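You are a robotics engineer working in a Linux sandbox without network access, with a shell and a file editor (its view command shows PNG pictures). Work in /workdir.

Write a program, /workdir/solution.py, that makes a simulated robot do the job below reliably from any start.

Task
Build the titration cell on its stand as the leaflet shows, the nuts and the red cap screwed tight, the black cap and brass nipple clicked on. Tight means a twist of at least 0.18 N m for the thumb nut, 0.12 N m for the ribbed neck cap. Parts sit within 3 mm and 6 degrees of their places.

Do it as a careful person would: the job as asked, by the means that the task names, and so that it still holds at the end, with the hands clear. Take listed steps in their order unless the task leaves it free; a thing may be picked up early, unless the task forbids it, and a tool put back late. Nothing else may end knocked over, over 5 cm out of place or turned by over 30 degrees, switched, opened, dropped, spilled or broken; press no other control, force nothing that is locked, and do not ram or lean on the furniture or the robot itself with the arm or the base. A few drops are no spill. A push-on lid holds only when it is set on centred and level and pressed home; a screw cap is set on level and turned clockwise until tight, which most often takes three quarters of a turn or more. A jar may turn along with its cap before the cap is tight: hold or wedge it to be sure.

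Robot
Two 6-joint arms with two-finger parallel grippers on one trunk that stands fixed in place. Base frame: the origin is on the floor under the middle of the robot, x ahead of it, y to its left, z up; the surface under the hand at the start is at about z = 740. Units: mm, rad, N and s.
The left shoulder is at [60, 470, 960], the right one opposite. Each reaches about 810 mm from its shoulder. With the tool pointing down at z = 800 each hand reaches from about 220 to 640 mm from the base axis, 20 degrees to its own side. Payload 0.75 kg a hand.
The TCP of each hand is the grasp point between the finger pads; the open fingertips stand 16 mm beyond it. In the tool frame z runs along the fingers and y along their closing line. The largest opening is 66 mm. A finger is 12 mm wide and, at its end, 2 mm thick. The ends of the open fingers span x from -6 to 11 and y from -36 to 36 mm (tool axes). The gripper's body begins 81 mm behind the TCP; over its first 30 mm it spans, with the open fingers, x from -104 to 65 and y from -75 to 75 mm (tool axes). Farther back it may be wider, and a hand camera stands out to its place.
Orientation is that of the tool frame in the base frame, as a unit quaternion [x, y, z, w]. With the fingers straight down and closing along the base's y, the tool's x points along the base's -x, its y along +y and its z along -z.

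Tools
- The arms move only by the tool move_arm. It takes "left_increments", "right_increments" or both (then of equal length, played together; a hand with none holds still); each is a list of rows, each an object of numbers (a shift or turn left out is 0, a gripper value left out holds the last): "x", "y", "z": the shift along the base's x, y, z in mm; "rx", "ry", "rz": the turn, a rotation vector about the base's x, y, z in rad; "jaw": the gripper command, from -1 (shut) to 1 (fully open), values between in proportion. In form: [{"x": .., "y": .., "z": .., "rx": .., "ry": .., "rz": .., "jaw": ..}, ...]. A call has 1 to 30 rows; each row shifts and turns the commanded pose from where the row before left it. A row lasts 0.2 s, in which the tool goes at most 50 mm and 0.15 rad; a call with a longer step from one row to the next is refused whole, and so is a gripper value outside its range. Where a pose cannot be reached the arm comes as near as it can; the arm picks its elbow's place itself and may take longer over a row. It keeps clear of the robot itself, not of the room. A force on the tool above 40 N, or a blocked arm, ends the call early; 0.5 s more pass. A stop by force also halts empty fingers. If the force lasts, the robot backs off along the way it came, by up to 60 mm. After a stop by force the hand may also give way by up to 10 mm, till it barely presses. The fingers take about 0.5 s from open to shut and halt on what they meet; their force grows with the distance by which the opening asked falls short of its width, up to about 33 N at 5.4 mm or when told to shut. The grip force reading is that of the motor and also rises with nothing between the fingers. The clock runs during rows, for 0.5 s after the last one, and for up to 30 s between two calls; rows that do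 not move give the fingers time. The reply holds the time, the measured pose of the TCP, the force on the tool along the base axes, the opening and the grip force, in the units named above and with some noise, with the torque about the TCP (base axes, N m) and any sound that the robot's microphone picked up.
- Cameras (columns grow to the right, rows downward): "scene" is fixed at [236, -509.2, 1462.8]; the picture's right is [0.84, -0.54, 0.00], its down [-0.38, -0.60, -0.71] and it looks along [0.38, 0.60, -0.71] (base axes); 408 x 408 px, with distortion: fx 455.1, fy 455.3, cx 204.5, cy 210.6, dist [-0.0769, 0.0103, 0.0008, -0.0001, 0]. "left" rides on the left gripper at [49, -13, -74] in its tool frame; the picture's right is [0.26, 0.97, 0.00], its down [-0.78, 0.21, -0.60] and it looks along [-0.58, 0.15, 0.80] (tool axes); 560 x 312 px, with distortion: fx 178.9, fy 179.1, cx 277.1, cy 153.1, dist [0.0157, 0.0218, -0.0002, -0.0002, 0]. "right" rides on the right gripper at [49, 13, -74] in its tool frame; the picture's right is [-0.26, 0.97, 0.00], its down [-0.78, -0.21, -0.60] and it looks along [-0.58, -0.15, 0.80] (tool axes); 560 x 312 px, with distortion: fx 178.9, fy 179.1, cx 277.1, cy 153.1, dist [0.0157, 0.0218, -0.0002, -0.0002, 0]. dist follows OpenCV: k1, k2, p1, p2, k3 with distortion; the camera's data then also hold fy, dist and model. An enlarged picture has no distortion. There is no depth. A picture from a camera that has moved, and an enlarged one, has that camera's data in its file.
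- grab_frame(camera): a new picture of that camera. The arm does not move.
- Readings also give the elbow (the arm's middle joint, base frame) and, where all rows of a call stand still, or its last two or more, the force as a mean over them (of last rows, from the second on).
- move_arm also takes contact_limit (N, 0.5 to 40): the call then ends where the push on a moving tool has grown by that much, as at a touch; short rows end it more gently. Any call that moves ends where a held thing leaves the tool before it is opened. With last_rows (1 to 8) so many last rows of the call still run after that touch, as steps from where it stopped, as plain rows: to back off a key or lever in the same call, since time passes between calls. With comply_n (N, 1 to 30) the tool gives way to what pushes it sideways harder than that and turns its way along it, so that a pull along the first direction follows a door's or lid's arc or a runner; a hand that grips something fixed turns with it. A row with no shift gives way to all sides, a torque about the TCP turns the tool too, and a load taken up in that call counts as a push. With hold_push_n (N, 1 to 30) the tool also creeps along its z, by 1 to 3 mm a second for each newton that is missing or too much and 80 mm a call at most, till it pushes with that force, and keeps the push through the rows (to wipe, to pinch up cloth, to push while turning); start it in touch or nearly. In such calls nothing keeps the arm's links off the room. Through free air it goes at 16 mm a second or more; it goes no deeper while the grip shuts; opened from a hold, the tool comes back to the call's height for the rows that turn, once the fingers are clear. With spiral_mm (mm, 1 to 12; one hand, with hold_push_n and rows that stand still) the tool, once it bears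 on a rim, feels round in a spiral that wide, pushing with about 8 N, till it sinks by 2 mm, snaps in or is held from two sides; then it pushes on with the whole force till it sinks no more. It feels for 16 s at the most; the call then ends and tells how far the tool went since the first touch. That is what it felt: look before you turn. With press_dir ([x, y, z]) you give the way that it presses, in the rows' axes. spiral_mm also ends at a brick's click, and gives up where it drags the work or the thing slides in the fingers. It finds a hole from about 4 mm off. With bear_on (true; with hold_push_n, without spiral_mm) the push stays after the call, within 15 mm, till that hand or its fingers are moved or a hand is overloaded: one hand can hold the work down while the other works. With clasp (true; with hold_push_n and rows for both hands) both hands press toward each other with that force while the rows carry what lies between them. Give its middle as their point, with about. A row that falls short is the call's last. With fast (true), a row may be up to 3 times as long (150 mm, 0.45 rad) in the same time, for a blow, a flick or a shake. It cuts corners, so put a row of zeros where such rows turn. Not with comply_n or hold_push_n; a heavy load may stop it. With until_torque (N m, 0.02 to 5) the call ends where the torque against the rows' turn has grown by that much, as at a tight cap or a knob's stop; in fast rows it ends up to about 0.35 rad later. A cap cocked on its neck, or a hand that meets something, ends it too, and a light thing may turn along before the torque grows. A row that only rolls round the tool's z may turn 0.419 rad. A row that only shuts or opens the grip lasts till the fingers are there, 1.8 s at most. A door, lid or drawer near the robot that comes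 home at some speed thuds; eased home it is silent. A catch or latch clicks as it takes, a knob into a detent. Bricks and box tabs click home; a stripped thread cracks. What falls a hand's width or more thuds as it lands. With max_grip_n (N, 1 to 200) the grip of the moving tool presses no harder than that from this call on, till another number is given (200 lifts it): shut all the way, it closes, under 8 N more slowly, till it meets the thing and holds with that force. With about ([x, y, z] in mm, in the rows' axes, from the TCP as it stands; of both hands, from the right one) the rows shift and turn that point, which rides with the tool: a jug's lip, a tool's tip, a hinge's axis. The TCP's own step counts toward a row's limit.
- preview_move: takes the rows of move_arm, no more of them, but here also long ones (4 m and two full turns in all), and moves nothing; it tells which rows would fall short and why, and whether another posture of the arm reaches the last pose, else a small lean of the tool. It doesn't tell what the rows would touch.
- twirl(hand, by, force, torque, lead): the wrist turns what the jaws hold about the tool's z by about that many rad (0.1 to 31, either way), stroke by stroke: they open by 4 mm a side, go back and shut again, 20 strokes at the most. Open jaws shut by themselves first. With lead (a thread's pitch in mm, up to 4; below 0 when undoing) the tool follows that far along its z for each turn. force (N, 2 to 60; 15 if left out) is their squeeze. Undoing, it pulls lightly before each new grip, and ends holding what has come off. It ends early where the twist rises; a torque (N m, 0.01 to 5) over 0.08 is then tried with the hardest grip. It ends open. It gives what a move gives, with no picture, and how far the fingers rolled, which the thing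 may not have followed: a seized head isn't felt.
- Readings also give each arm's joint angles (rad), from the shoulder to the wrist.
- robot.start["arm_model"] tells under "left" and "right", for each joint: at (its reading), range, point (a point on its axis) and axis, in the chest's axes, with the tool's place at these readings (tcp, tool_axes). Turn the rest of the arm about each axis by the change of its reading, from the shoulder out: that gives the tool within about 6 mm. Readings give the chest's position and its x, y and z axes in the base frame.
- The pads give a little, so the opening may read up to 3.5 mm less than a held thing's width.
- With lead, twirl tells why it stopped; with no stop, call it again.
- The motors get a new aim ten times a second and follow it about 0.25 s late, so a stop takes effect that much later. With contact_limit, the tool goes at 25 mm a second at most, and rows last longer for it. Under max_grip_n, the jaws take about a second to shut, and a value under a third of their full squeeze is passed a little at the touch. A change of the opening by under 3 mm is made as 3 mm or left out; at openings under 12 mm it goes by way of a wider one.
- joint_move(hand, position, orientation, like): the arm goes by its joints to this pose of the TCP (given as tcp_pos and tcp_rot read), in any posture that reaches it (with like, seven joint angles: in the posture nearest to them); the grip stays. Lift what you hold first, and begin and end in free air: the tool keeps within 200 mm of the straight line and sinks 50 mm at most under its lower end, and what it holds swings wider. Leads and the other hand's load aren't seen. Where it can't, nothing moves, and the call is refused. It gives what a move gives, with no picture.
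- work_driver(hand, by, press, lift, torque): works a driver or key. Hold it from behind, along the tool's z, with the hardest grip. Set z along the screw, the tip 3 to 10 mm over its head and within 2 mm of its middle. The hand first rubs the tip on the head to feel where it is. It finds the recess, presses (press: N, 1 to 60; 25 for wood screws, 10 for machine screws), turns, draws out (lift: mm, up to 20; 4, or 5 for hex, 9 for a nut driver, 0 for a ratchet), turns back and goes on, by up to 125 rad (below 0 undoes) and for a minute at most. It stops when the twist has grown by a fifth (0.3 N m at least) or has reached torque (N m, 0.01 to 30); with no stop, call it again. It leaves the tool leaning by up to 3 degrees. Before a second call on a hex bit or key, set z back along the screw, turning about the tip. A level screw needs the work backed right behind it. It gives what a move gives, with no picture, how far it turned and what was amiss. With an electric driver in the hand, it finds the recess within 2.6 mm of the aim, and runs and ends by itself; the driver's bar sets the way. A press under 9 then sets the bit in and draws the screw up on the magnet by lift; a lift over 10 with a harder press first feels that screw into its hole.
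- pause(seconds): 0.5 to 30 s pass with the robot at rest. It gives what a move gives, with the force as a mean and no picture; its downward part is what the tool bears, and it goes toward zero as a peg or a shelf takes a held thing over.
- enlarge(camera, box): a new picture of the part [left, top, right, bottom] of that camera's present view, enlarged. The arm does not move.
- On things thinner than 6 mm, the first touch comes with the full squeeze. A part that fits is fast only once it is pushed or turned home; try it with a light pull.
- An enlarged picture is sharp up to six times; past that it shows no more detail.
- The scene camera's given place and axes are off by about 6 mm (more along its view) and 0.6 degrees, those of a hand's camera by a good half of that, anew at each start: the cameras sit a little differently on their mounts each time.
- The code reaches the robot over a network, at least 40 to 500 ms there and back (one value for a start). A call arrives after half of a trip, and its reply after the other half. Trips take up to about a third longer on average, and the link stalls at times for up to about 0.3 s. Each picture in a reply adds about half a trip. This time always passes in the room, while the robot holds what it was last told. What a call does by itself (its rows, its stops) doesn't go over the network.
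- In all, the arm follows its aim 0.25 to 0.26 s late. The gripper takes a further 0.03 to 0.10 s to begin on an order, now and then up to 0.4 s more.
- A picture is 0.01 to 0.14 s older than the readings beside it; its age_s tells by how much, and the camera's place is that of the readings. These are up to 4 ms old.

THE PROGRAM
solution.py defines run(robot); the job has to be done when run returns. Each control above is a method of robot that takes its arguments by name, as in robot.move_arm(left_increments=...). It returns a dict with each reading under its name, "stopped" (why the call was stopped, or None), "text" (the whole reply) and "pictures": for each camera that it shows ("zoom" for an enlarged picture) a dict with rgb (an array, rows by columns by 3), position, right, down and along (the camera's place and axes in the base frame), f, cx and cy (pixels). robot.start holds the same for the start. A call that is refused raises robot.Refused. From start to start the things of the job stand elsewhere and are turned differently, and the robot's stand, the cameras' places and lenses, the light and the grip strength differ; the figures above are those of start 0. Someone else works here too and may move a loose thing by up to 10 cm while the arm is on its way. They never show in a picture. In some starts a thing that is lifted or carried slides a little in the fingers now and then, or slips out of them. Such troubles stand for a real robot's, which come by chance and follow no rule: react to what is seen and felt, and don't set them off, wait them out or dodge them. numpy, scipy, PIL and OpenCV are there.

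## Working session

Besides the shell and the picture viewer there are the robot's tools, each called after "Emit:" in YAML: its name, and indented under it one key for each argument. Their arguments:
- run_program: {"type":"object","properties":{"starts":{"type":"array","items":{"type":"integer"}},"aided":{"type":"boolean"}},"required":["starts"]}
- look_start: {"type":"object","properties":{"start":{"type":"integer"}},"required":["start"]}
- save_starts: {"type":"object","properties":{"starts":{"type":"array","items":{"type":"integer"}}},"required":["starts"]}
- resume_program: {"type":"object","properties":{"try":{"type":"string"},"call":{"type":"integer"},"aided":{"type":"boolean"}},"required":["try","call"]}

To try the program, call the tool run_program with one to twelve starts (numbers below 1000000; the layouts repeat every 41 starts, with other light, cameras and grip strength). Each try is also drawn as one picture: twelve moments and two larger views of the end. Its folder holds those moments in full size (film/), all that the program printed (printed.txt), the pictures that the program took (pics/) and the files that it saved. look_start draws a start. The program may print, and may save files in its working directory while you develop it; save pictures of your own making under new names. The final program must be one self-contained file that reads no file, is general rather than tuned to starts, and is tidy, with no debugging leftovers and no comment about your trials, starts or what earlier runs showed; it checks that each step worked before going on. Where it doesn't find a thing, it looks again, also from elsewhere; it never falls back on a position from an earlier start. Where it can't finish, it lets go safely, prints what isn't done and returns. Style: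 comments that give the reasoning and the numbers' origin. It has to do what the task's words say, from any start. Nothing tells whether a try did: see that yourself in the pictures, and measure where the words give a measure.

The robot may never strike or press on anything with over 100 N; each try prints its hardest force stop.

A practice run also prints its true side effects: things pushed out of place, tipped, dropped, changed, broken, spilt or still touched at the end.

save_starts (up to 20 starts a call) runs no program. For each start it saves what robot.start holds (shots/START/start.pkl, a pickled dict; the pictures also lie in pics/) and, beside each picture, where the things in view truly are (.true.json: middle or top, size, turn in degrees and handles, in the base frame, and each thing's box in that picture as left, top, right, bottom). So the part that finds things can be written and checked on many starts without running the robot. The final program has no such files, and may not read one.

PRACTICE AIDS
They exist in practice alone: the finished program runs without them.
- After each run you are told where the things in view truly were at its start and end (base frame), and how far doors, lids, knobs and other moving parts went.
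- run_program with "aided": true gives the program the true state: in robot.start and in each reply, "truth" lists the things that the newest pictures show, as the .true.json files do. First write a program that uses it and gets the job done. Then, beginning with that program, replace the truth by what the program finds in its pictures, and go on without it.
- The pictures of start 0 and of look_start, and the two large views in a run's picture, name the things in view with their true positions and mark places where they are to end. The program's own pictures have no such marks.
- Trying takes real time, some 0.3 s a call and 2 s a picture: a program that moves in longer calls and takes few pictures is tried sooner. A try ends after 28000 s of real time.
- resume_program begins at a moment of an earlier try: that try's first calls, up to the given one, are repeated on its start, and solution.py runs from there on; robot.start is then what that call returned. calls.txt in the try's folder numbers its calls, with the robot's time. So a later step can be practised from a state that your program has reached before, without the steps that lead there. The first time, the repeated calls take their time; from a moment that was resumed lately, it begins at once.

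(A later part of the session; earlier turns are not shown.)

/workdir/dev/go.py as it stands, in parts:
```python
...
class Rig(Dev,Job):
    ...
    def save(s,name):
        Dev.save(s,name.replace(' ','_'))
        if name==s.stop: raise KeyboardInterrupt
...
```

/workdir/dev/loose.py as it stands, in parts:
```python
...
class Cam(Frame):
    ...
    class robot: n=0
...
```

```bash
cd /workdir; cat src/80_skills.py
```

```text
# ----------------------------------------------------------------------------
# Planning: which hand takes a part, how, and by way of which place.
# ----------------------------------------------------------------------------

def on_bench(kind, place, R, keyed=False):
    """Seats on the bench top. A round thing on its side gets two, as a hand may have it by either half."""
    at = np.r_[place[:2] - R[:2] @ kind.skin.mean(0), TABLE - (kind.skin @ R[2]).min()]
    return [Seat(None, at, 4, R @ rz(half), keyed) for half in (0, np.pi)[:1 + (lean(R) > 0.3)]]


def squared(kind, hand):
    """The same hold on a round thing, but with its y along the fingers' closing line."""
    return hand if kind.keyed else compose((np.zeros(3), rz(np.pi / 2 - bearing(hand[1][:, 1]))), hand)


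def overhang(grip, R):
    """How far the fingers travel along their own line, in and out, at a ring or a wide thing
    that does not stand level. Moving straight up or down, one would catch its upper half."""
    return 25 if (grip.wall or grip.width > 40) and abs(R[2, 2]) < 0.94 else 0


# A way to bring a thing to a seat; `hand` is the hand's pose in the thing's axes. Its ease is 12 at best.
Way = collections.namedtuple("Way", "ease arm grip hand seat")
NO_WAY = Way(-25.0, None, None, None, None)


class Planner(Finder):
    TILTS = np.array([0, 10, 20, 28, 35, 41, 46, 51, 57]) * DEG
    SWINGS = np.array([0, 12, -12, 25, -25, 40, -40, 55, -55, 75, -75]) * DEG

    def ease(self, room, pose, gap, rise):
        """How good a place for the hand, and the way up from it, is: clearance up to 6 mm,
        less strain. The fingers' model is on the stout side and may just graze something."""
        postures, spare = [room.arm.solve(*raised(pose, height)) for height in (0, rise / 2, rise)], 6.0
        strain = max(map(room.arm.strain, postures))
        for q in postures:
            if strain == np.inf or (spare := room.left(q, gap, spare)) < -0.3:
                return -np.inf
        return min(spare, 8 * spare - 7) - strain

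    def grasps(self, arm, thing, grip, tilt, rise):
        """Ways to take a thing at this tilt, the easiest first: their ease, and the hand."""
        room, pose = Room(self, arm, skip=[] if thing.kind.keyed else [thing], alone=True), thing.pose()
        ahead, axis, ways = bearing(thing.point(*grip.at, 0) - arm.shoulder), pose[1][:, 2], []
        turns = [(ahead + swung, tilt, 0) for swung in self.SWINGS]
        if abs(axis[2]) < 0.94:
            # What lies or leans is taken across its axis; a wide thing also from aslant, by 0.6 rad.
            turns = itertools.product((bearing(axis), bearing(-axis)), {tilt, -tilt},
                                      (0, 0.6, -0.6) if thing.kind.radius > 30 else (0,))
        floor = pose[0][2] + (thing.kind.skin @ pose[1][2]).min()
        for azimuth, slant, clock in turns:
            R = turn(clock * axis) @ tool(azimuth, slant)
            for place in grip.places(pose[1].T @ R):
                # The fingertips stay 1.2 mm over what the thing rests on.
                p = thing.point(*place)
                p += R[:, 2] * max(floor + 1.2 + 5 * norm(R[:2, 2]) - (p + R @ [3.5, 0, 16])[2], 0) / R[2, 2]
                ease = self.ease(room, (p, R), grip.width + 10, rise)
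                ways.append((ease - 0.5 * abs(wrap(azimuth - ahead)) - abs(clock), compose(inverse(pose), (p, R))))
        return sorted(ways, key=lambda way: -way[0])

    def setting(self, thing, seat, hold=None):
        """The ease of the best turn of a thing in its seat, and that turn, for an
        arm, a grip and a hand's pose: those given, or those that now hold it."""
        arm, grip, hand = hold or thing.hold()
        room = Room(self, arm, skip=[thing], alone=True, berth=0 if seat.base else 12)
        pose, hand = seat.pose(), squared(thing.kind, hand)
        ahead = bearing(pose[0] - arm.shoulder) - bearing(pose[1] @ hand[1][:, 1]) + np.pi / 2
        swings = [wrap(-ahead)] if seat.keyed else self.SWINGS if seat.base else np.arange(-165, 170, 15) * DEG
        # On the bench, or if the grip has come out low, the fingertips may land first, by up to 4 mm.
        hover = 4 if thing.parent is arm or not seat.base else 0
        poses = {swung: raised(compose(seat.pose(ahead + swung), hand), hover) for swung in swings}
        return max((self.ease(room, pose, grip.width + seat.play, seat.entry + 25) - 0.5 * abs(swung),
                    ahead + swung) for swung, pose in poses.items())

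    def plan(self, thing, seats):
        """The way that suits both the taking and the setting best."""
        kind, best = thing.kind, NO_WAY
        if thing.parent in self.arms:
            holds = [(6.0, *thing.hold())]
        else:
            # A wide thing, held off its middle, turns in a tilted grip more readily.
            holds = [(ease - (8 if kind.radius > 30 else 2) * tilt, arm, grip, hand)
                     for arm, grip, tilt in itertools.product(self.arms, kind.grips, self.TILTS) for ease, hand in
                     self.grasps(arm, thing, grip, tilt, 30 - kind.foot)[:None if kind.keyed else 4]]
        for (ease, *hold), seat in itertools.product(sorted(holds, key=lambda hold: -hold[0]), seats):
            if ease + 6 > best.ease:
                way = Way(ease + self.setting(thing, seat, hold)[0], *hold, seat)
                best = max(best, way, key=lambda way: way.ease)
        return best

    def effort(self, p, tilt):
        """For each arm, the strain of a hand at this point."""
        return np.array([min(arm.strain(arm.solve(p, tool(bearing(p - arm.shoulder), tilt))), 100)
                         for arm in self.arms])

    def free_places(self, thing, ends, avoid=()):
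        """Places on the bench with some 45 mm of room round the thing, the best first: two
        for each choice of the hands that take it from, or bring it to, the ends."""
        bodies, room = [t.body() for t in self.things if t is not thing] + list(avoid), thing.body().size + 45
        grid = np.array([[x, y, TABLE + 5] for x in range(290, 600, 20) for y in range(-280, 480, 20)])
        free = np.array([min(body.clearance(p[None], room) for body in bodies) - room for p in grid])
        here = np.array([self.effort(p + 20 * EZ, 0) for p in grid])
        there = [np.min([self.effort(end + 30 * EZ, tilt) + 6 * tilt for tilt in self.TILTS], 0) for end in ends]
        places = []
        for hands in itertools.product((0, 1), repeat=len(ends)):
            worth = free - 0.02 * norm(grid - ends[0]) - 2 * sum(here[:, i] + e[i] for i, e in zip(hands, there))
            for handicap in (0, 10):
                places.append((worth.max() - handicap, grid[worth.argmax()]))
                worth[norm(grid - places[-1][1]) < 50] = -np.inf
        return [p for worth, p in sorted(places, key=lambda place: -place[0]) if worth > -100]

    def detour(self, thing, seats):
        """The best two ways, to a place on the bench and on from there to one of the seats."""
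        kind, now, best = thing.kind, (thing.parent, thing.p, thing.R), (NO_WAY, NO_WAY)
        turns = [(rz(heading * DEG) @ rest, lean(rest) > 1) for rest in kind.rests() if lean(rest) < 2.2
                 for heading in range(0, 360, 30 if lean(rest) > 1 else 360)]
        for place in self.free_places(thing, [thing.pose()[0], seats[0].pose()[0]]):
            for R, keyed in turns:
                first = self.plan(thing, on_bench(kind, place, R, keyed))
                if first.arm:
                    # Supposing it lay there:
                    spin = self.setting(thing, first.seat, (first.arm, first.grip, first.hand))[1]
                    thing.parent, (thing.p, thing.R) = None, first.seat.pose(spin)
                    best = max(best, (first, self.plan(thing, seats)), key=lambda ways: sum(w.ease for w in ways))
                    thing.parent, thing.p, thing.R = now
            if min(way.ease for way in best) > -2:
                break
        return best


# ----------------------------------------------------------------------------
# Handling: taking a part, and setting it into its seat.
# ----------------------------------------------------------------------------

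class Hands(Planner):
    # How far a thing may have slid between the pads: along them, and turning about the closing line.
    SLIDE = np.array([2.5, 0.1, 3.5, 0.005, 0.03, 0.005])
    # A part that bears on a rim seems to sink by up to 3 mm, as it and the hand give way. Deeper, it is within.
    WITHIN = 3.5

    def steer(self, arm, goal, step=4.0, **options):
        """Straight to the goal. Returns by how much the hand has missed it."""
        path = arm.line(arm.pose(), goal, step)
        if path is None:
            raise Hitch("the %s hand cannot reach its goal" % arm.side)
        arm.follow(path, **options)
        return arm.pose()[0] - goal[0]

    def sink(self, arm, goal, heights, within):
        """Steps down through these heights over the goal. A joint that turns back
        crosses its friction and misses by some mm, so a hand that is not within
        so many mm sideways rises and comes down anew."""
        for _ in range(4):
            for height in heights:
                miss = self.steer(arm, raised(goal, height), 6)
                self.log("   sink %.1f" % height, miss, arm.force)
            if norm(miss[:2]) < within:
                break
            within, heights = 1.2 * within, heights[-1] + np.array([14, 7, 3, 0])

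    def reach(self, arm, goal, within):
        """Sinks onto the goal; the last 3 mm go by halves, as the joints move in jerks."""
        self.sink(arm, goal, (12, 7, 3), within)
        for share in (0.35, 0, 0, 0):
            high = arm.pose()[0][2] - goal[0][2]
            if high > 0.8:
                self.steer(arm, raised(goal, share * high))

    def rise(self, arm, height):
        self.steer(arm, raised(arm.pose(), height), 6, learn=0.3)

    def see(self, camera, thing, *others, least=0.4):
        return self.fit(camera.shoot(thing.body().corners, 10), thing, *others, least=least)

    def expect(self, camera, thing):
        if not self.see(camera, thing):
            raise Hitch("it is not where it was")

    def grasp(self, arm, thing, grip, hand):
        """Brings the fingers down round the thing and shuts them."""
        self.park(arm.other)
        rise, run_in = min(max(thing.kind.top - grip.band[0] + 25, 40), 60), overhang(grip, thing.pose()[1])
        hand = backed(hand, run_in)
        while rise > 25 and arm.solve(*raised(compose(thing.pose(), hand), rise)) is None:
            rise -= 8
        self.go(arm, arm.solve(*raised(compose(thing.pose(), hand), rise)), jaw=grip.width + 10)
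        # A light tray or rack slides a little whenever a part is taken from it.
        root = thing.supports()[-1]
        root.loosen([2, 2, 0, 0, 0, 0.02 * root.kind.keyed])
        self.expect(arm.camera, thing)
        self.steer(arm, raised(compose(thing.pose(), hand), 20), 8)
        self.expect(arm.camera, thing)
        goal = compose(thing.pose(), hand)
        self.reach(arm, goal, 2.5)
        if run_in:
            self.steer(arm, backed(goal, -run_in))
        arm.jaw(0)
        self.log("grasped", thing.name, arm.gap, grip.width, arm.pose()[0] - goal[0], arm.force)
        if not max(grip.width - 4.5, 0.5) < arm.gap < grip.width + 3:
            arm.jaw(grip.width + 10)
            raise Hitch("the fingers missed it")
        arm.held = arm.gap

    def take(self, thing, way):
        """Lifts a thing clear of a pocket, a hole or its seat, and of low things near it."""
        arm, grip, kind = way.arm, way.grip, thing.kind
        if thing.parent is arm:
            return
        lift = 28 - kind.foot if lean(thing.pose()[1]) < 1 else 28
        if thing.parent is way.seat.base:
            lift = max(lift, way.seat.entry + 12)
        self.grasp(arm, thing, grip, way.hand)
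        thing.grip = grip
        thing.hand_to(arm, [1, 0.3, 1, 0.015, 0.03, 0.015])
        # The pads have drawn it to the middle between them, and square to them.
        local = np.r_[grip.at, grip.band[0] + 4]
        held, R = thing.p + thing.R @ local, swing(thing.R[:, 2], unit(thing.R[:, 2] * [1, 0, 1])) @ thing.R
        held[1] = np.sign(held[1]) * grip.wall
        thing.p, thing.R = inverse(squared(kind, inverse((held - R @ local, R))))
        self.rise(arm, lift)
        self.log("lifted", arm.gap, arm.force)

    def refit(self, arm, thing):
        """Seeks a held thing that has turned between the pads. True if it is found."""
        pads = np.array([3.5, 0, 11])
        guesses = [(arm, pads + ry(a) @ (thing.p - pads), ry(a) @ thing.R) for a in np.arange(-90, 91, 10) * DEG]
        view = arm.camera.shoot(arm.point(*pads)[None], thing.body().size + 20)
        found = self.try_out(view, thing, guesses, [3.5, 0.3, 4.5, 0.01, 0.08, 0.01])
        if not found:
            thing.put(*guesses[len(guesses) // 2], self.SLIDE)
        return found

    def hand_for(self, thing, seat, spin, height):
        """The hand's pose that has the held thing so high over its seat."""
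        return compose(raised(seat.pose(spin), height), inverse((thing.p, thing.R)))

    def measure(self, arm, thing, seat, spread):
        """Fits the seat's parts and the held thing in both hands' cameras."""
        chain = seat.base.supports()
        chain[-1].loosen([0.4, 0.4, 0, 0, 0, 0.004])
        thing.loosen(spread)
        around = np.array([thing.point(0, 0, thing.kind.foot - 8), thing.point(0, 0, min(thing.kind.top, 20))])
        seat_seen = thing_seen = False
        for camera in (arm.other.camera, arm.camera):
            view = camera.shoot(around, thing.kind.radius + 20)
            placed = self.fit(view, *chain, judged=len(chain))
            seat_seen |= placed
            # Without the seat, an error of the other arm would be laid on the thing.
            thing_seen |= (placed or camera is arm.camera) and self.fit(view, thing)
        if not (seat_seen and thing_seen):
            raise Hitch("it has slid in the fingers" if seat_seen else "its seat is not where it was")

    def line_up(self, arm, thing, seat):
        """Holds the thing just over its seat, measured from two sides. Returns its turn."""
        spin = self.setting(thing, seat)[1]
        self.park(arm.other)
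        self.go(arm, arm.solve(*self.hand_for(thing, seat, spin, seat.entry + 16)))
        mouth = seat.pose()[0] + (seat.entry + thing.kind.foot + 8) * EZ
        seated = arm.bodies(arm.solve(*self.hand_for(thing, seat, spin, 0)))
        self.vantage(arm.other, mouth, [thing.body(), seat.base.body()], thing.kind.radius + 22,
                     [mouth - arm.camera.pose()[0]], seated)
        self.measure(arm, thing, seat, self.SLIDE)
        return spin

    def lower(self, arm, thing, seat, spin, aside, press):
        """Feels its way down. Returns how high over its seat the thing stays."""
        def goal(height):
            p, R = self.hand_for(thing, seat, spin, height)
            return p + aside, R

        self.sink(arm, goal(seat.entry), (10, 6.5, 3.5), 2.0)
        free, height = arm.force[2], seat.entry + 3.5
        above = thing.pose()[0][2] - seat.pose()[0][2]
        while True:
            careful = above > seat.entry - 6 or above < 7
            height = min(height, above) - 2.0 if careful else max(above - 16, 4)
            self.steer(arm, goal(height), learn=0)
            above = thing.pose()[0][2] - seat.pose()[0][2]
            self.log("   lower %.1f %.1f" % (height, above), arm.pose()[0] - goal(height)[0], arm.force)
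            limit = 4.0 if above > seat.entry - self.WITHIN else press
            if arm.force[2] - free > limit or height < above - 2 - limit or above < -4:
                return above

    def insert(self, arm, thing, seat, spin, press):
        """Lowers the thing into its seat; where it lands on the rim, it rises, is
        measured anew and is tried a little to another side."""
        for attempt in range(14):
            # The tries go round by the golden angle, so that none is like an earlier one. Every
            # other one starts nearer to the hand, as a tilted hand yields outward when it touches.
            aside = 0.7 * (attempt > 1) * rz(2.4 * attempt)[:, 0] - attempt % 2 * arm.pose()[1][:, 2] * [2, 2, 0]
            above = self.lower(arm, thing, seat, spin, aside, press)
            if above < seat.entry - self.WITHIN:
                return above
            self.steer(arm, self.hand_for(thing, seat, spin, seat.entry + 13), learn=0.3)
            self.measure(arm, thing, seat, [0.5, 0.1, 1, 0.02, 0.03, 0.005])
        raise Hitch("it does not go into its place")

    def release(self, arm, thing, seat, spin, above=0.0):
        arm.jaw(thing.grip.width + seat.play)
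        thing.put(seat.base, seat.at + above * EZ, rz(spin) @ seat.R, [0.5, 0.5, 0.5, 0.01, 0.01, 0.01])
        if run_out := overhang(thing.grip, seat.R):
            self.steer(arm, backed(arm.pose(), run_out))
        self.rise(arm, min(thing.kind.top - thing.grip.band[0] + 20, 40))

    def shift(self, thing, way):
        """Brings a thing to a seat on the bench."""
        arm, seat = way.arm, way.seat
        self.take(thing, way)
        spin = self.setting(thing, seat)[1]
        self.go(arm, arm.solve(*self.hand_for(thing, seat, spin, 25)))
        thing.loosen(self.SLIDE)
        self.see(arm.camera, thing)
        self.lower(arm, thing, seat, spin, np.zeros(3), 3.0)
        arm.relax()
        self.release(arm, thing, seat, spin)
        thing.put(None, thing.p, thing.R, lying_spread(thing.kind, thing.R))
        self.expect(arm.camera, thing)

    def put_down(self, thing, avoid=()):
        """Brings a thing to a free place on the bench. Where the hand cannot turn it
        to any side that it rests on, it is let go leaning on its foot."""
        places = self.free_places(thing, [thing.pose()[0]], avoid)
        for R in thing.kind.rests() + [ry(angle) for angle in (1.2, 0.8, 0.4, 0)]:
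            way = self.plan(thing, [seat for place in places for seat in on_bench(thing.kind, place, R)])
            if way.arm:
                return self.shift(thing, way)
        raise Trouble("no hand can set the %s down" % thing.name)

    def fetch(self, thing, seats):
        """Takes a thing so that it can be set into one of the seats, if need be
        after setting it down elsewhere or on another side. Returns the way."""
        for _ in range(8):
            way = self.plan(thing, seats)
            first, second = self.detour(thing, seats) if way.ease < -5 else (NO_WAY, NO_WAY)
            self.log("plan", thing.name, *[(round(w.ease), w.arm.side, round(lean(-w.hand[1]) / DEG)) for w in (way, first, second) if w.arm])
            if way.arm and min(first.ease, second.ease) < way.ease + 3:
                # Once it is in the hand, the plan is made anew for the hold as it has come out.
                if thing.parent is way.arm:
                    return way
                self.take(thing, way)
            elif first.arm:
                self.shift(thing, first)
            else:
                break
        raise Trouble("no hand can bring the %s to its place" % thing.name)

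    def seated(self, thing, seat, cameras=(), within=1.5):
        """True if a thing sits level in its seat, no more than so many mm too high,
        as the cameras measure it or, with none given, as it was last seen."""
        if thing.parent is not seat.base:
            return False
        if cameras:
            thing.loosen([1, 1, 2, 0.04, 0.04, 0])
            # Seen along its axis, a cocked part looks as if it were seated; so all have to agree.
            if not all(self.see(camera, thing, *seat.base.supports()[:2], least=0.48) for camera in cameras):
                raise Hitch("it is not in its place")
        off = thing.p - seat.at
        self.log("SEATED", thing.name, off, lean(thing.R) / DEG)
        if off[2] < -1 - within:
            raise Hitch("its seat is bare")      # what was taken for it is the rim that should bear it
        if norm(off[:2]) > 2.5 or off[2] > within or lean(thing.R) > 5 * DEG:
            return False
        # It bears on its seat, unless a thread or a catch holds it up.
        thing.put(seat.base, thing.p - (within <= 1.5) * off[2] * EZ,
                  rz(bearing(thing.R[:, 0])), [0.3, 0.3, 0.15, 0.001, 0.001, 0.005 * thing.kind.keyed])
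        return True

    def place(self, thing, seat, within=1.5, press=5.0):
        """Sets a thing into its seat, unless it is there. True if it then sits well."""
        if self.seated(thing, seat, (), within):
            return True
        arm = self.fetch(thing, [seat]).arm
        spin = self.line_up(arm, thing, seat)
        self.save(thing.name + " over")
        above = self.insert(arm, thing, seat, spin, press)
        self.release(arm, thing, seat, spin, np.clip(above, 0, within) if within > 1.5 else 0)
        return self.seated(thing, seat, [arm.other.camera, arm.camera], within)
```

```bash
cd /workdir; cat > solution.py <<'E'
def run(robot):
    robot.move_arm(left_increments=[{"x":0.6,"y":0.5},{},{}])
    robot.move_arm(left_increments=[{"jaw":2*12.9/66-1},{}])
    robot.move_arm(left_increments=[{"z":10}]*8)
    robot.grab_frame(camera="left")
E
```

```text
(no output)
```

Emit:
resume_program:
  try: "runs/091_start233"
  call: 262

```text
start 233: the program ran to its end; ended at 465 s after 4 calls; force stops 0; side effects: none; picture: runs/092_start233/film.png
truly, at the start (base frame, mm): cell stand middle [496.0, 84.0, 813.0], turned -108.0 degrees; cell cup middle [604.0, 238.0, 777.0], turned -94.0 degrees; cell gasket middle [392.0, 235.0, 745.0], turned -94.0 degrees; cell head middle [484.0, 397.0, 754.0], turned -73.0 degrees; spacer middle [469.0, -107.0, 784.0], turned -128.0 degrees; spacer middle [435.0, -151.0, 784.0], turned -128.0 degrees; small stir bar middle [402.0, -194.0, 756.0], turned -128.0 degrees; joint sleeve middle [425.0, -74.0, 754.0], turned -128.0 degrees; joint sleeve middle [392.0, -117.0, 754.0], turned -128.0 degrees; joint sleeve middle [358.0, -161.0, 754.0], turned -128.0 degrees; septum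 plug middle [325.0, -204.0, 751.0], turned -128.0 degrees; generator electrode middle [573.0, -104.0, 806.0], turned -89.0 degrees; indicator electrode middle [575.0, -204.0, 810.0], turned -89.0 degrees; gas inlet middle [572.0, -54.0, 807.0], turned -89.0 degrees; bead tube middle [574.0, -154.0, 848.0], turned -89.0 degrees; vent stopper middle [368.0, -238.0, 754.0], turned -128.0 degrees
truly, at the end (base frame, mm): cell stand middle [415.0, 92.0, 813.0], turned -106.0 degrees; cell cup middle [414.0, 92.0, 817.0], turned -73.0 degrees; cell gasket middle [392.0, 235.0, 745.0], turned -94.0 degrees; cell head middle [484.0, 397.0, 754.0], turned -73.0 degrees; spacer middle [431.0, 145.0, 820.0], turned -86.0 degrees; spacer middle [399.0, 40.0, 820.0], turned -151.0 degrees; small stir bar middle [412.0, 88.0, 788.0], turned 163.0 degrees; joint sleeve middle [391.0, -118.0, 754.0], turned -128.0 degrees; joint sleeve middle [357.0, -161.0, 754.0], turned -128.0 degrees; septum plug middle [324.0, -205.0, 751.0], turned -128.0 degrees; generator electrode middle [573.0, -104.0, 806.0], turned -89.0 degrees; indicator electrode middle [575.0, -204.0, 810.0], turned -89.0 degrees; gas inlet middle [572.0, -54.0, 807.0], turned -89.0 degrees; bead tube middle [574.0, -154.0, 848.0], turned -89.0 degrees; vent stopper middle [367.0, -238.0, 754.0], turned -128.0 degrees; thumb nut middle [601.0, 339.0, 748.0], turned -124.0 degrees
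```

```bash
cd /workdir; python3 - <<'E'
from PIL import Image
a=[Image.open('runs/091_start233/pics/%d_zoom.png'%k).convert('RGB') for k in (281,283,295,296,308)]
print([i.size for i in a])
W=sum(min(i.size[0],520) for i in a[:3]); m=Image.new('RGB',(1560,1040))
for k,i in enumerate(a):
    i=i.copy(); i.thumbnail((520,520)); m.paste(i,(520*(k%3),520*(k//3)))
m.save('/tmp/m.png')
E
```

```text
[(560, 312), (560, 312), (560, 312), (560, 312), (560, 312)]
```

View /tmp/m.png

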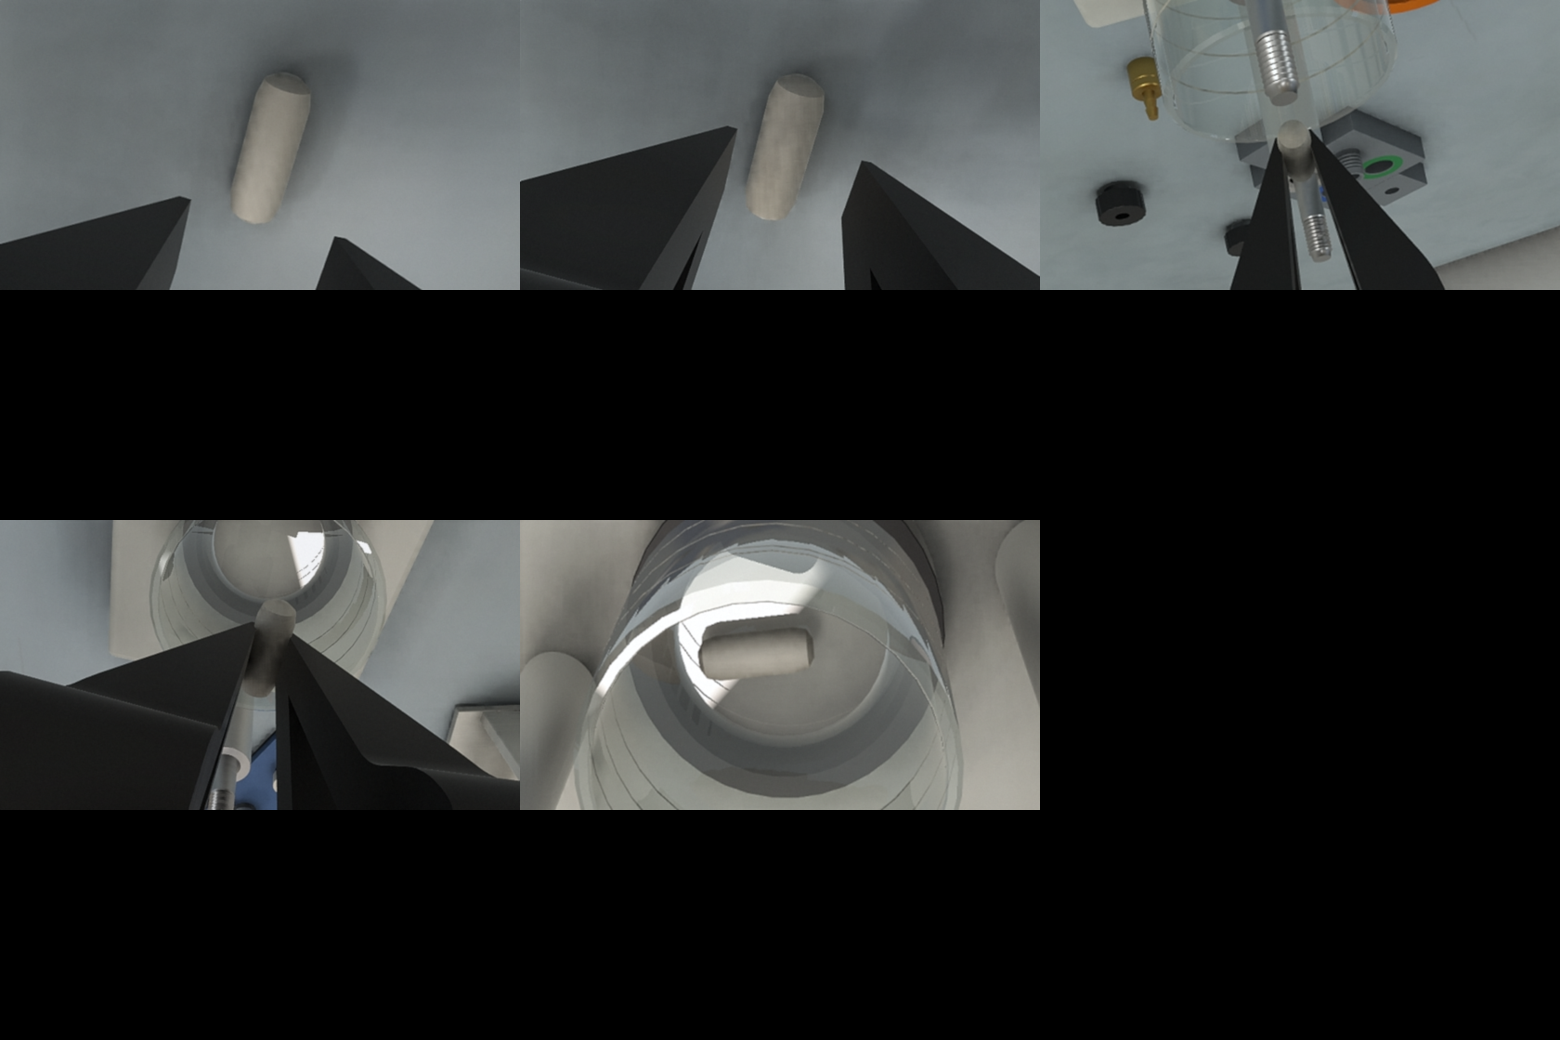

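```bash
cd /workdir; cat > solution.py <<'E'
def run(robot):
    for cam in ("left","right","scene"):
        r=robot.grab_frame(camera=cam)
        for t in r.get("truth",[]):
            if any(k in str(t.get("name")) for k in ("stir","cup")): print(cam,t)
    print(r["left_tcp_pos"] if "left_tcp_pos" in r else r.keys())
E
```

```text
(no output)
```

Emit:
resume_program:
  try: "runs/091_start233"
  call: 262
  aided: true

```text
start 233: the program ran to its end; ended at 461 s after 3 calls; force stops 0; side effects: tc bar is still touched; picture: runs/093_start233/film.png
truly, at the start (base frame, mm): cell stand middle [496.0, 84.0, 813.0], turned -108.0 degrees; cell cup middle [604.0, 238.0, 777.0], turned -94.0 degrees; cell gasket middle [392.0, 235.0, 745.0], turned -94.0 degrees; cell head middle [484.0, 397.0, 754.0], turned -73.0 degrees; spacer middle [469.0, -107.0, 784.0], turned -128.0 degrees; spacer middle [435.0, -151.0, 784.0], turned -128.0 degrees; small stir bar middle [402.0, -194.0, 756.0], turned -128.0 degrees; joint sleeve middle [425.0, -74.0, 754.0], turned -128.0 degrees; joint sleeve middle [392.0, -117.0, 754.0], turned -128.0 degrees; joint sleeve middle [358.0, -161.0, 754.0], turned -128.0 degrees; septum plug middle [325.0, -204.0, 751.0], turned -128.0 degrees; generator electrode middle [573.0, -104.0, 806.0], turned -89.0 degrees; indicator electrode middle [575.0, -204.0, 810.0], turned -89.0 degrees; gas inlet middle [572.0, -54.0, 807.0], turned -89.0 degrees; bead tube middle [574.0, -154.0, 848.0], turned -89.0 degrees; vent stopper middle [368.0, -238.0, 754.0], turned -128.0 degrees
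truly, at the end (base frame, mm): cell stand middle [415.0, 92.0, 813.0], turned -106.0 degrees; cell cup middle [415.0, 92.0, 817.0], turned -72.0 degrees; cell gasket middle [392.0, 235.0, 745.0], turned -94.0 degrees; cell head middle [484.0, 397.0, 754.0], turned -73.0 degrees; spacer middle [431.0, 145.0, 820.0], turned -86.0 degrees; spacer middle [399.0, 40.0, 820.0], turned -151.0 degrees; small stir bar middle [414.0, 91.0, 823.0], turned 164.0 degrees; joint sleeve middle [391.0, -118.0, 754.0], turned -128.0 degrees; joint sleeve middle [357.0, -161.0, 754.0], turned -128.0 degrees; septum plug middle [324.0, -205.0, 751.0], turned -128.0 degrees; generator electrode middle [573.0, -104.0, 806.0], turned -89.0 degrees; indicator electrode middle [575.0, -204.0, 810.0], turned -89.0 degrees; gas inlet middle [572.0, -54.0, 807.0], turned -89.0 degrees; bead tube middle [574.0, -154.0, 848.0], turned -89.0 degrees; vent stopper middle [367.0, -238.0, 754.0], turned -128.0 degrees; thumb nut middle [601.0, 339.0, 748.0], turned -124.0 degrees
left {'name': 'cell cup', 'centre': [415.0, 92.0, 817.0], 'size': [66.0, 66.0, 75.0], 'yaw': -72.0, 'tilt': 0, 'foot_top_z': [780.0, 855.0]}
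left {'name': 'small stir bar', 'centre': [414.0, 91.0, 823.0], 'size': [9.0, 9.0, 25.0], 'yaw': 164.0, 'tilt': 90, 'foot_top_z': [817.0, 829.0]}
right {'name': 'cell cup', 'centre': [415.0, 92.0, 817.0], 'size': [66.0, 66.0, 75.0], 'yaw': -72.0, 'tilt': 0, 'foot_top_z': [780.0, 855.0]}
right {'name': 'small stir bar', 'centre': [414.0, 91.0, 823.0], 'size': [9.0, 9.0, 25.0], 'yaw': 164.0, 'tilt': 90, 'foot_top_z': [817.0, 829.0]}
scene {'name': 'cell cup', 'centre': [415.0, 92.0, 817.0], 'size': [66.0, 66.0, 75.0], 'yaw': -72.0, 'tilt': 0, 'foot_top_z': [780.0, 855.0]}
scene {'name': 'small stir bar', 'centre': [414.0, 91.0, 823.0], 'size': [9.0, 9.0, 25.0], 'yaw': 164.0, 'tilt': 90, 'foot_top_z': [817.0, 829.0]}
dict_keys(['stopped', 'text', 'taken', 'truth', 'pictures'])
```

```bash
cd /workdir; cat > solution.py <<'E'
def run(robot):
    r=robot.move_arm(left_increments=[{"jaw":-1},{},{},{}],max_grip_n=4); print(r["left_finger_gap"],r["left_grip_force"],r["left_tcp_pos"])
    r=robot.move_arm(left_increments=[{"jaw":2*12.9/66-1},{}]); print(r["left_finger_gap"],r["left_tcp_pos"])
    robot.move_arm(left_increments=[{"z":10}]*8)
E
```

```text
(no output)
```

Emit:
resume_program:
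  try: "runs/091_start233"
  call: 262

```text
start 233: the program ran to its end; ended at 465 s after 3 calls; force stops 0; side effects: none; picture: runs/094_start233/film.png
truly, at the start (base frame, mm): cell stand middle [496.0, 84.0, 813.0], turned -108.0 degrees; cell cup middle [604.0, 238.0, 777.0], turned -94.0 degrees; cell gasket middle [392.0, 235.0, 745.0], turned -94.0 degrees; cell head middle [484.0, 397.0, 754.0], turned -73.0 degrees; spacer middle [469.0, -107.0, 784.0], turned -128.0 degrees; spacer middle [435.0, -151.0, 784.0], turned -128.0 degrees; small stir bar middle [402.0, -194.0, 756.0], turned -128.0 degrees; joint sleeve middle [425.0, -74.0, 754.0], turned -128.0 degrees; joint sleeve middle [392.0, -117.0, 754.0], turned -128.0 degrees; joint sleeve middle [358.0, -161.0, 754.0], turned -128.0 degrees; septum plug middle [325.0, -204.0, 751.0], turned -128.0 degrees; generator electrode middle [573.0, -104.0, 806.0], turned -89.0 degrees; indicator electrode middle [575.0, -204.0, 810.0], turned -89.0 degrees; gas inlet middle [572.0, -54.0, 807.0], turned -89.0 degrees; bead tube middle [574.0, -154.0, 848.0], turned -89.0 degrees; vent stopper middle [368.0, -238.0, 754.0], turned -128.0 degrees
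truly, at the end (base frame, mm): cell stand middle [415.0, 92.0, 813.0], turned -106.0 degrees; cell cup middle [414.0, 92.0, 817.0], turned -72.0 degrees; cell gasket middle [392.0, 235.0, 745.0], turned -94.0 degrees; cell head middle [484.0, 397.0, 754.0], turned -73.0 degrees; spacer middle [431.0, 145.0, 820.0], turned -86.0 degrees; spacer middle [399.0, 40.0, 820.0], turned -151.0 degrees; small stir bar middle [414.0, 92.0, 788.0], turned 163.0 degrees; joint sleeve middle [391.0, -118.0, 754.0], turned -128.0 degrees; joint sleeve middle [357.0, -161.0, 754.0], turned -128.0 degrees; septum plug middle [324.0, -205.0, 751.0], turned -128.0 degrees; generator electrode middle [573.0, -104.0, 806.0], turned -89.0 degrees; indicator electrode middle [575.0, -204.0, 810.0], turned -89.0 degrees; gas inlet middle [572.0, -54.0, 807.0], turned -89.0 degrees; bead tube middle [574.0, -154.0, 848.0], turned -89.0 degrees; vent stopper middle [367.0, -238.0, 754.0], turned -128.0 degrees; thumb nut middle [601.0, 339.0, 748.0], turned -124.0 degrees
7.9 5.5 [411.9, 86.0, 835.4]
12.9 [411.9, 86.2, 835.1]
```

```bash
cd /workdir; ls -t dev | head -70 | tr '\n' ' '; echo; grep -ln "max_grip_n" dev/*.py src/*.py; grep -n "max_grip_n" src/*.py; cat dev/harness.py | head -60; grep -h "SEATED bar" runs/0[5-9]*/log.txt | wc -l; grep "SEATED bar" runs/*/log.txt | awk -F'[][]' '{split($2,a," "); d=sqrt(a[1]^2+a[2]^2); if (d>2.5) print $0}' | cut -c1-120
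```

```text
__pycache__ core.py off.py go.py pitch.py calib.py bp.py poke0.py dropplot.py bardrop.py refit.py held.py rel.py attic pour.py lint.py att.py drops.py slides.py pv.py stub.py loose.py seatstat.py land2.py grid.py hyst.py standtrack.py ctx.sh margins.py land.py sm.py build.py tries.py sm.sh fits.py sub.py sur.py harness.py aid.py fitdims.py offl.py rec.py live.py sv.py parts.py dims.py vis.py kin.py mont.py 
dev/bardrop.py
import sys,pickle,os,time
sys.path.insert(0,'/workdir/dev')
import core
from core import *
from kin import Log,truth
np.set_printoptions(precision=1,suppress=True,linewidth=200)
def fmt(a): return '%.2f'%a if isinstance(a,(float,np.floating)) else str(a)
def overlay(view,fit,label):
    sc=1.25; im=cv2.resize(view.image.clip(0,255).astype(np.uint8),None,fx=sc,fy=sc,interpolation=cv2.INTER_CUBIC)
    for (P,T),col in zip(fit.outlines(fit.twist),[(255,0,255)]+[(0,255,0)]*30):
        for u in view.project(P): cv2.circle(im,tuple(np.round(((u+.5)*sc-.5)*16).astype(int)),12,col,-1,cv2.LINE_AA,4)
    cv2.putText(im,label,(3,im.shape[0]-6),0,.5,(255,255,0),1,cv2.LINE_AA); return im
class Dev:
    nfit=0
    def log(s,*a):
        with open('log.txt','a') as f: print('%d'%s.robot.n,*map(fmt,a),file=f)
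    def save(s,name):
        r=s.robot; objs=[s,s.scene,*s.arms,*[a.camera for a in s.arms]]
        for o in objs: o.robot=None
        pickle.dump(s,open('state_%s.pkl'%name,'wb'))
        for o in objs: o.robot=r
        s.log('SAVED',name,'call',r.n)
def restore(path,robot,n=0):
    s=pickle.load(open(path,'rb')); r=Log(robot); r.n=n
    for o in [s,s.scene,*s.arms,*[a.camera for a in s.arms]]: o.robot=r
    for a in s.arms:
        if a.side+'_tcp_pos' in robot.start: a.note(robot.start)
    return s
_run=Fit.run
def run(f,*a,**k):
    t=time.time(); _run(f,*a,**k); r=f.view.camera.robot; Dev.nfit+=1; os.makedirs('fits',exist_ok=True)
    label='%d.%d %s %s %s %s'%(r.n,Dev.nfit,f.view.camera.name,f.things[0].name,' '.join('%.2f'%x for x in f.support[:4]),f.count[:4])
    cv2.imwrite('fits/%04d_%03d.jpg'%(r.n,Dev.nfit),overlay(f.view,f,label)[...,::-1])
    with open('log.txt','a') as o: print(label,'d',f.twist[:3],f.twist[3:6]/DEG,'%.2fs'%(time.time()-t),file=o)
    return f
Fit.run=run

_call=Arm.call
def call(a,name,**k):
    r=_call(a,name,**k)
    if a.aim is not None and not r['stopped']:
        with open('loads.txt','a') as f: print(a.sign,*a.aim.round(5),*a.q.round(5),*r[a.side+'_ft_force'],*r[a.side+'_torque'],file=f)
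    for l in r['text'].split('\n'):
        if not l.startswith(('left_','right_','chest','time_s','left joints','right joints')):
            with open('log.txt','a') as f: print(a.robot.n,'TEXT',l,file=f)
    return r
Arm.call=call
161
runs/043_start11/log.txt:262 SEATED bar [ 3.2 -2.2  7.5] -0.22
runs/043_start5/log.txt:270 SEATED bar [ 2.  -3.8  7.5] 0.89
runs/043_start7/log.txt:333 SEATED bar [-3.1  1.5  7.5] -0.81
runs/043_start9/log.txt:277 SEATED bar [-0.7  2.5  7.5] -0.46
runs/046_start19/log.txt:261 SEATED bar [-2.6  0.3  7.5] 0.09
runs/047_start17/log.txt:282 SEATED bar [2.5 1.1 7.5] -2.42
runs/052_start48/log.txt:267 SEATED bar [10.5  1.7  7.5] -16.89
runs/052_start49/log.txt:298 SEATED bar [-2.8 -0.3  7.5] 0.48
runs/052_start54/log.txt:262 SEATED bar [6.6 3.7 7.5] -6.80
runs/059_start41/log.txt:264 SEATED bar [3.5 0.2 7.5] 0.71
runs/059_start48/log.txt:289 SEATED bar [-3.8  0.7  7.5] 1.04
runs/059_start59/log.txt:268 SEATED bar [-2.8  0.2  7.5] 0.30
runs/059_start83/log.txt:391 SEATED bar [2.8 0.3 7.5] 0.39
runs/064_start98/log.txt:268 SEATED bar [-9.5  0.5  7.5] -17.61
runs/064_start99/log.txt:285 SEATED bar [3.6 6.3 7.5] 1.01
runs/069_start123/log.txt:262 SEATED bar [3.6 3.8 7.5] 0.06
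runs/069_start123/log.txt:376 SEATED bar [-6.3 -1.3  7.5] 0.22
runs/069_start123/log.txt:485 SEATED bar [-4.3 -0.4  7.5] 0.69
runs/069_start123/log.txt:532 SEATED bar [-5.4  7.1  7.5] -72.70
runs/069_start125/log.txt:276 SEATED bar [5.7 2.3 7.5] -1.73
runs/069_start125/log.txt:388 SEATED bar [-0.2  5.2  7.5] -0.06
runs/069_start125/log.txt:503 SEATED bar [-3.7  3.9  7.5] -1.01
runs/069_start127/log.txt:261 SEATED bar [ 6.1 -1.6  7.5] -0.21
runs/069_start127/log.txt:308 SEATED bar [  0.2 -15.8   7.5] 33.24
runs/069_start127/log.txt:351 SEATED bar [  1.1 -16.7   7.5] 30.40
runs/069_start127/log.txt:396 SEATED bar [  1.  -16.4   7.5] 29.51
runs/069_start129/log.txt:254 SEATED bar [5.  4.  7.5] 0.39
runs/069_start129/log.txt:304 SEATED bar [ 15.9 -14.7   7.5] 8.09
runs/069_start129/log.txt:358 SEATED bar [ 16.1 -14.6   7.5] 4.68
runs/069_start129/log.txt:413 SEATED bar [-12.5  -5.9   7.5] 80.32
runs/069_start131/log.txt:293 SEATED bar [2.7 5.8 7.5] -0.09
runs/069_start131/log.txt:398 SEATED bar [-3.8  4.   7.5] -0.35
runs/069_start131/log.txt:446 SEATED bar [23.3 13.4  7.5] 65.54
runs/069_start131/log.txt:558 SEATED bar [-3.6  4.3  7.5] 0.53
runs/069_start133/log.txt:337 SEATED bar [4.5 2.  7.5] 1.09
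runs/069_start133/log.txt:386 SEATED bar [26.5  1.7  7.5] 88.95
runs/069_start133/log.txt:430 SEATED bar [-6.  26.7  7.5] 26.39
runs/069_start133/log.txt:484 SEATED bar [-19.4  -3.8   7.5] 43.76
runs/069_start136/log.txt:258 SEATED bar [1.9 7.1 7.5] 1.44
runs/069_start136/log.txt:455 SEATED bar [-12.6 -10.    7.5] -50.76
runs/069_start136/log.txt:562 SEATED bar [-4.3  5.4  7.5] 0.70
runs/069_start136/log.txt:672 SEATED bar [-3.4  4.1  7.5] 0.50
runs/069_start139/log.txt:258 SEATED bar [5.2 4.2 7.5] -0.79
runs/069_start139/log.txt:300 SEATED bar [14.4 -7.4  7.5] 61.80
runs/069_start139/log.txt:379 SEATED bar [7.4 0.6 7.5] 0.41
runs/069_start139/log.txt:420 SEATED bar [14.2  6.7  7.5] 52.34
runs/070_start124/log.txt:275 SEATED bar [9.5 4.  0. ] 0.54
runs/070_start127/log.txt:264 SEATED bar [ 3.2 -1.5 -0. ] -0.20
runs/070_start129/log.txt:263 SEATED bar [4.  3.9 0. ] 0.25
runs/070_start129/log.txt:355 SEATED bar [ 4.4 -4.   0. ] 0.16
runs/070_start133/log.txt:286 SEATED bar [7.6 2.6 0. ] 1.31
runs/070_start137/log.txt:267 SEATED bar [3.5 4.  0. ] -0.12
runs/070_start137/log.txt:386 SEATED bar [ 2.5 10.   0. ] 21.03
runs/070_start137/log.txt:543 SEATED bar [-5.6  1.9  0. ] 0.04
runs/070_start137/log.txt:694 SEATED bar [-4.5  3.1  0. ] -0.00
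runs/070_start139/log.txt:262 SEATED bar [4.6 4.5 0. ] -0.02
runs/071_start173/log.txt:258 SEATED bar True [2.5 0.3 0. ] -3.23
runs/072_start183/log.txt:266 SEATED bar True [ 4.7 -0.3  0. ] -0.57
runs/076_start25/log.txt:261 SEATED bar True [-3.8 13.6  0. ] 18.21
runs/079_start210/log.txt:258 SEATED bar True [-9.6  0.2  0. ] -4.85
runs/079_start220/log.txt:260 SEATED bar True [ 2.7  0.1 -0. ] -0.07
runs/082_start252/log.txt:266 SEATED bar True [ 3.  -0.4  0. ] -0.19
runs/089_start269/log.txt:436 SEATED bar True [ 7.7  1.5 -0. ] 4.84
runs/091_start233/log.txt:268 SEATED bar True [6.2 0.8 0. ] 8.31
```

```bash
cd /workdir; cat src/82_fasten.py | head -120; sed -n 1,221p src/60_bench.py | grep -n "def \|^class " 
```

```text
# ----------------------------------------------------------------------------
# Fastening: screwing tight and pressing home.
# ----------------------------------------------------------------------------

class Fitter(Hands):
    STROKE = 2.7      # the last joint turns to 3.05 rad either way

    def upright(self, arm, seat):
        """The pose of a hand that stands on the seat's axis, at the start of a
        stroke, with its tips 7.5 mm over the seat: clear of it, and on the
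        part both before and after its way down the thread."""
        p = seat.pose()[0] + (7.5 + 16) * EZ
        q = arm.solve(p, tool(bearing(p - arm.shoulder), 0))
        if q is None:
            raise Trouble("the %s hand cannot stand over the thread" % arm.side)
        return arm.pose(np.r_[q[:5], -arm.sign * self.STROKE])

    def centre(self, arm, goal):
        """A hand that is some mm off the axis swings the part round in a circle, and the stand walks."""
        for _ in range(3):
            if norm((arm.pose()[0] - goal[0]) * [1, 1, 0.4]) > 2.3:
                self.steer(arm, raised(goal, 20), 6)
                self.reach(arm, goal, 1.5)
                arm.relax()
                self.log("  centred", arm.pose()[0] - goal[0])

    def twist(self, arm, torque):
        """Turns on in small steps. True once the mean of three readings, whose noise is
        0.03 N m, shows the torque; False if the stroke ends or the grip slips first."""
        def felt(by):
            return arm.roll(arm.sign * arm.aim[5] + by, 0.1)[arm.side + "_torque"][2]

        reading, gap = felt(0), arm.gap
        while not (reading > torque - 0.03 and np.mean([reading, felt(0), felt(0)]) >= torque):
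            self.log("   twist", reading, arm.force, arm.gap)
            if arm.sign * arm.aim[5] > self.STROKE + 0.15 or arm.gap < gap - 2:
                return False
            reading = felt(0.05)
        self.log("   twist", reading, arm.force, arm.gap)
        return True

    def stroke(self, arm, thing, height, torque):
        """Grips a part that stands so high on its thread, and turns it on. True if it is tight."""
        arm.jaw(0)
        if abs(arm.gap - thing.grip.width) > 3:
            return False
        # A stop comes 0.35 s late, so the last two turns go slowly: at 0.07 rad
        # to a row the cap, which firms by 1.5 N m per rad, gains 0.18 N m meanwhile.
        snug = arm.roll(self.STROKE, 0.4 if height > 2.5 else 0.07, until_torque=0.1)["stopped"]
        self.log("  snug", arm.gap, arm.sign * arm.q[5], bool(snug))
        return bool(snug) and self.twist(arm, torque)

    def screw_on(self, thing, seat, torque):
        """Sets a part on the start of its thread and turns it until it is tight."""
        if not self.place(thing, seat, seat.entry - 2.5):
            return False
        arm, stand = self.arms[self.effort(seat.pose()[0] + 25 * EZ, 0).argmin()], self.named["stand"]
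        wide, tight = thing.grip.width + 12, False
        self.park(arm.other)
        self.go(arm, arm.solve(*raised(self.upright(arm, seat), 36)), jaw=wide)
        # A nut takes about seven strokes and the cap three.
        for _ in range(14):
            stand.loosen([2, 2, 0, 0, 0, 0.015])
            thing.loosen([0, 0, 1.5, 0, 0, 0])
            if not self.see(arm.camera, thing, seat.base):
                raise Hitch("it is not where it was")
            goal, height = self.upright(arm, seat), thing.p[2] - seat.at[2]
            self.log("stroke", height, arm.pose()[0] - goal[0], arm.force, stand.p)
            if tight and height < 2.5:
                break
            self.centre(arm, goal)
            if tight:
                # Stiff while still high, it sits cocked; a stroke backward lets it drop level.
                arm.roll(self.STROKE, 0.4)
                arm.jaw(0)
                arm.roll(-self.STROKE, 0.2)
            tight = not tight and self.stroke(arm, thing, height, torque)
            self.log("  turned", arm.gap, arm.sign * arm.q[5], tight)
            arm.jaw(wide)
            arm.roll(-self.STROKE, 0.4)
        self.rise(arm, 35)
        return tight and self.seated(thing, seat, [arm.camera], 2.5)

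    def press(self, thing, grip):
        """Presses on a part with shut fingertips, as pads that only hold it by its
        sides slide before it snaps. Returns the arm."""
        _, arm, hand = max(((ease - 8 * tilt, arm, hand) for arm in self.arms for tilt in self.TILTS[:4]
                            for ease, hand in self.grasps(arm, thing, grip, tilt, 35)), key=lambda way: way[0])
        self.park(arm.other)
        self.go(arm, arm.solve(*raised(compose(thing.pose(), hand), 30)), jaw=16)
        thing.loosen([0.5, 0.5, 0, 0, 0, 0])
        self.expect(arm.camera, thing)
        goal = compose(thing.pose(), hand)
        self.sink(arm, goal, (16, 10, 6, 2.5), 1.2)
        arm.jaw(0)
        self.steer(arm, goal, learn=0)
        # The task gives 6 to 30 N for a push fit; the robot stops at 40. The
        # joints' friction takes up to half of the force that is asked for.
        for force in range(2, 62, 4):
            if arm.snapped or arm.force[2] > 33 or arm.bear(arm.solve(*goal), force)["stopped"]:
                break
            self.log("   bear", force, arm.pose()[0] - goal[0], arm.force, arm.gap)
        arm.relax()
        arm.jaw(16)
        self.rise(arm, 30)
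        return arm

    def click_on(self, thing, seat, grip):
        """Sets a part on its pin and presses it until it is heard to snap. Its catch
        takes anywhere in the last 2 mm, so the height alone does not tell."""
        if not any(arm.snapped for arm in self.arms):
            if not self.place(thing, seat, 4.0, 3.0):
                return False
        if not any(arm.snapped for arm in self.arms):
            self.seated(thing, seat, [self.press(thing, grip).camera], 4.0)
        return any(arm.snapped for arm in self.arms)
11:def compose(a, b):
15:def inverse(a):
19:def raised(pose, height):
23:def backed(pose, length):
28:class Seat:
33:    def __init__(self, base, at, entry, R=np.eye(3), keyed=False, play=8.0):
37:    def pose(self, spin=0.0):
42:class Room:
49:    def __init__(self, bench, arm, skip=(), also=(), alone=False, berth=0):
56:    def left(self, q, gap=None, far=25.0):
72:class Bench:
73:    def __init__(self, robot):
83:    def add(self, name, kind, home=None):
89:    def family(self, thing):
94:    def rest(self, arm):
98:    def shaft(self, arm, room, q):
115:    def back_out(self, arm, room):
123:    def go(self, arm, goal, jaw=None):
130:        def routes():
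158:    def park(self, arm):
164:    def blockers(self, view, skip=()):
167:    def vantage(self, arm, target, bodies, radius, unlike=(), also=(), near=190):
200:    def fit(self, view, *things, judged=1, least=0.4, starts=3):
211:    def try_out(self, view, thing, guesses, spread):
213:        def merit(guess):
```

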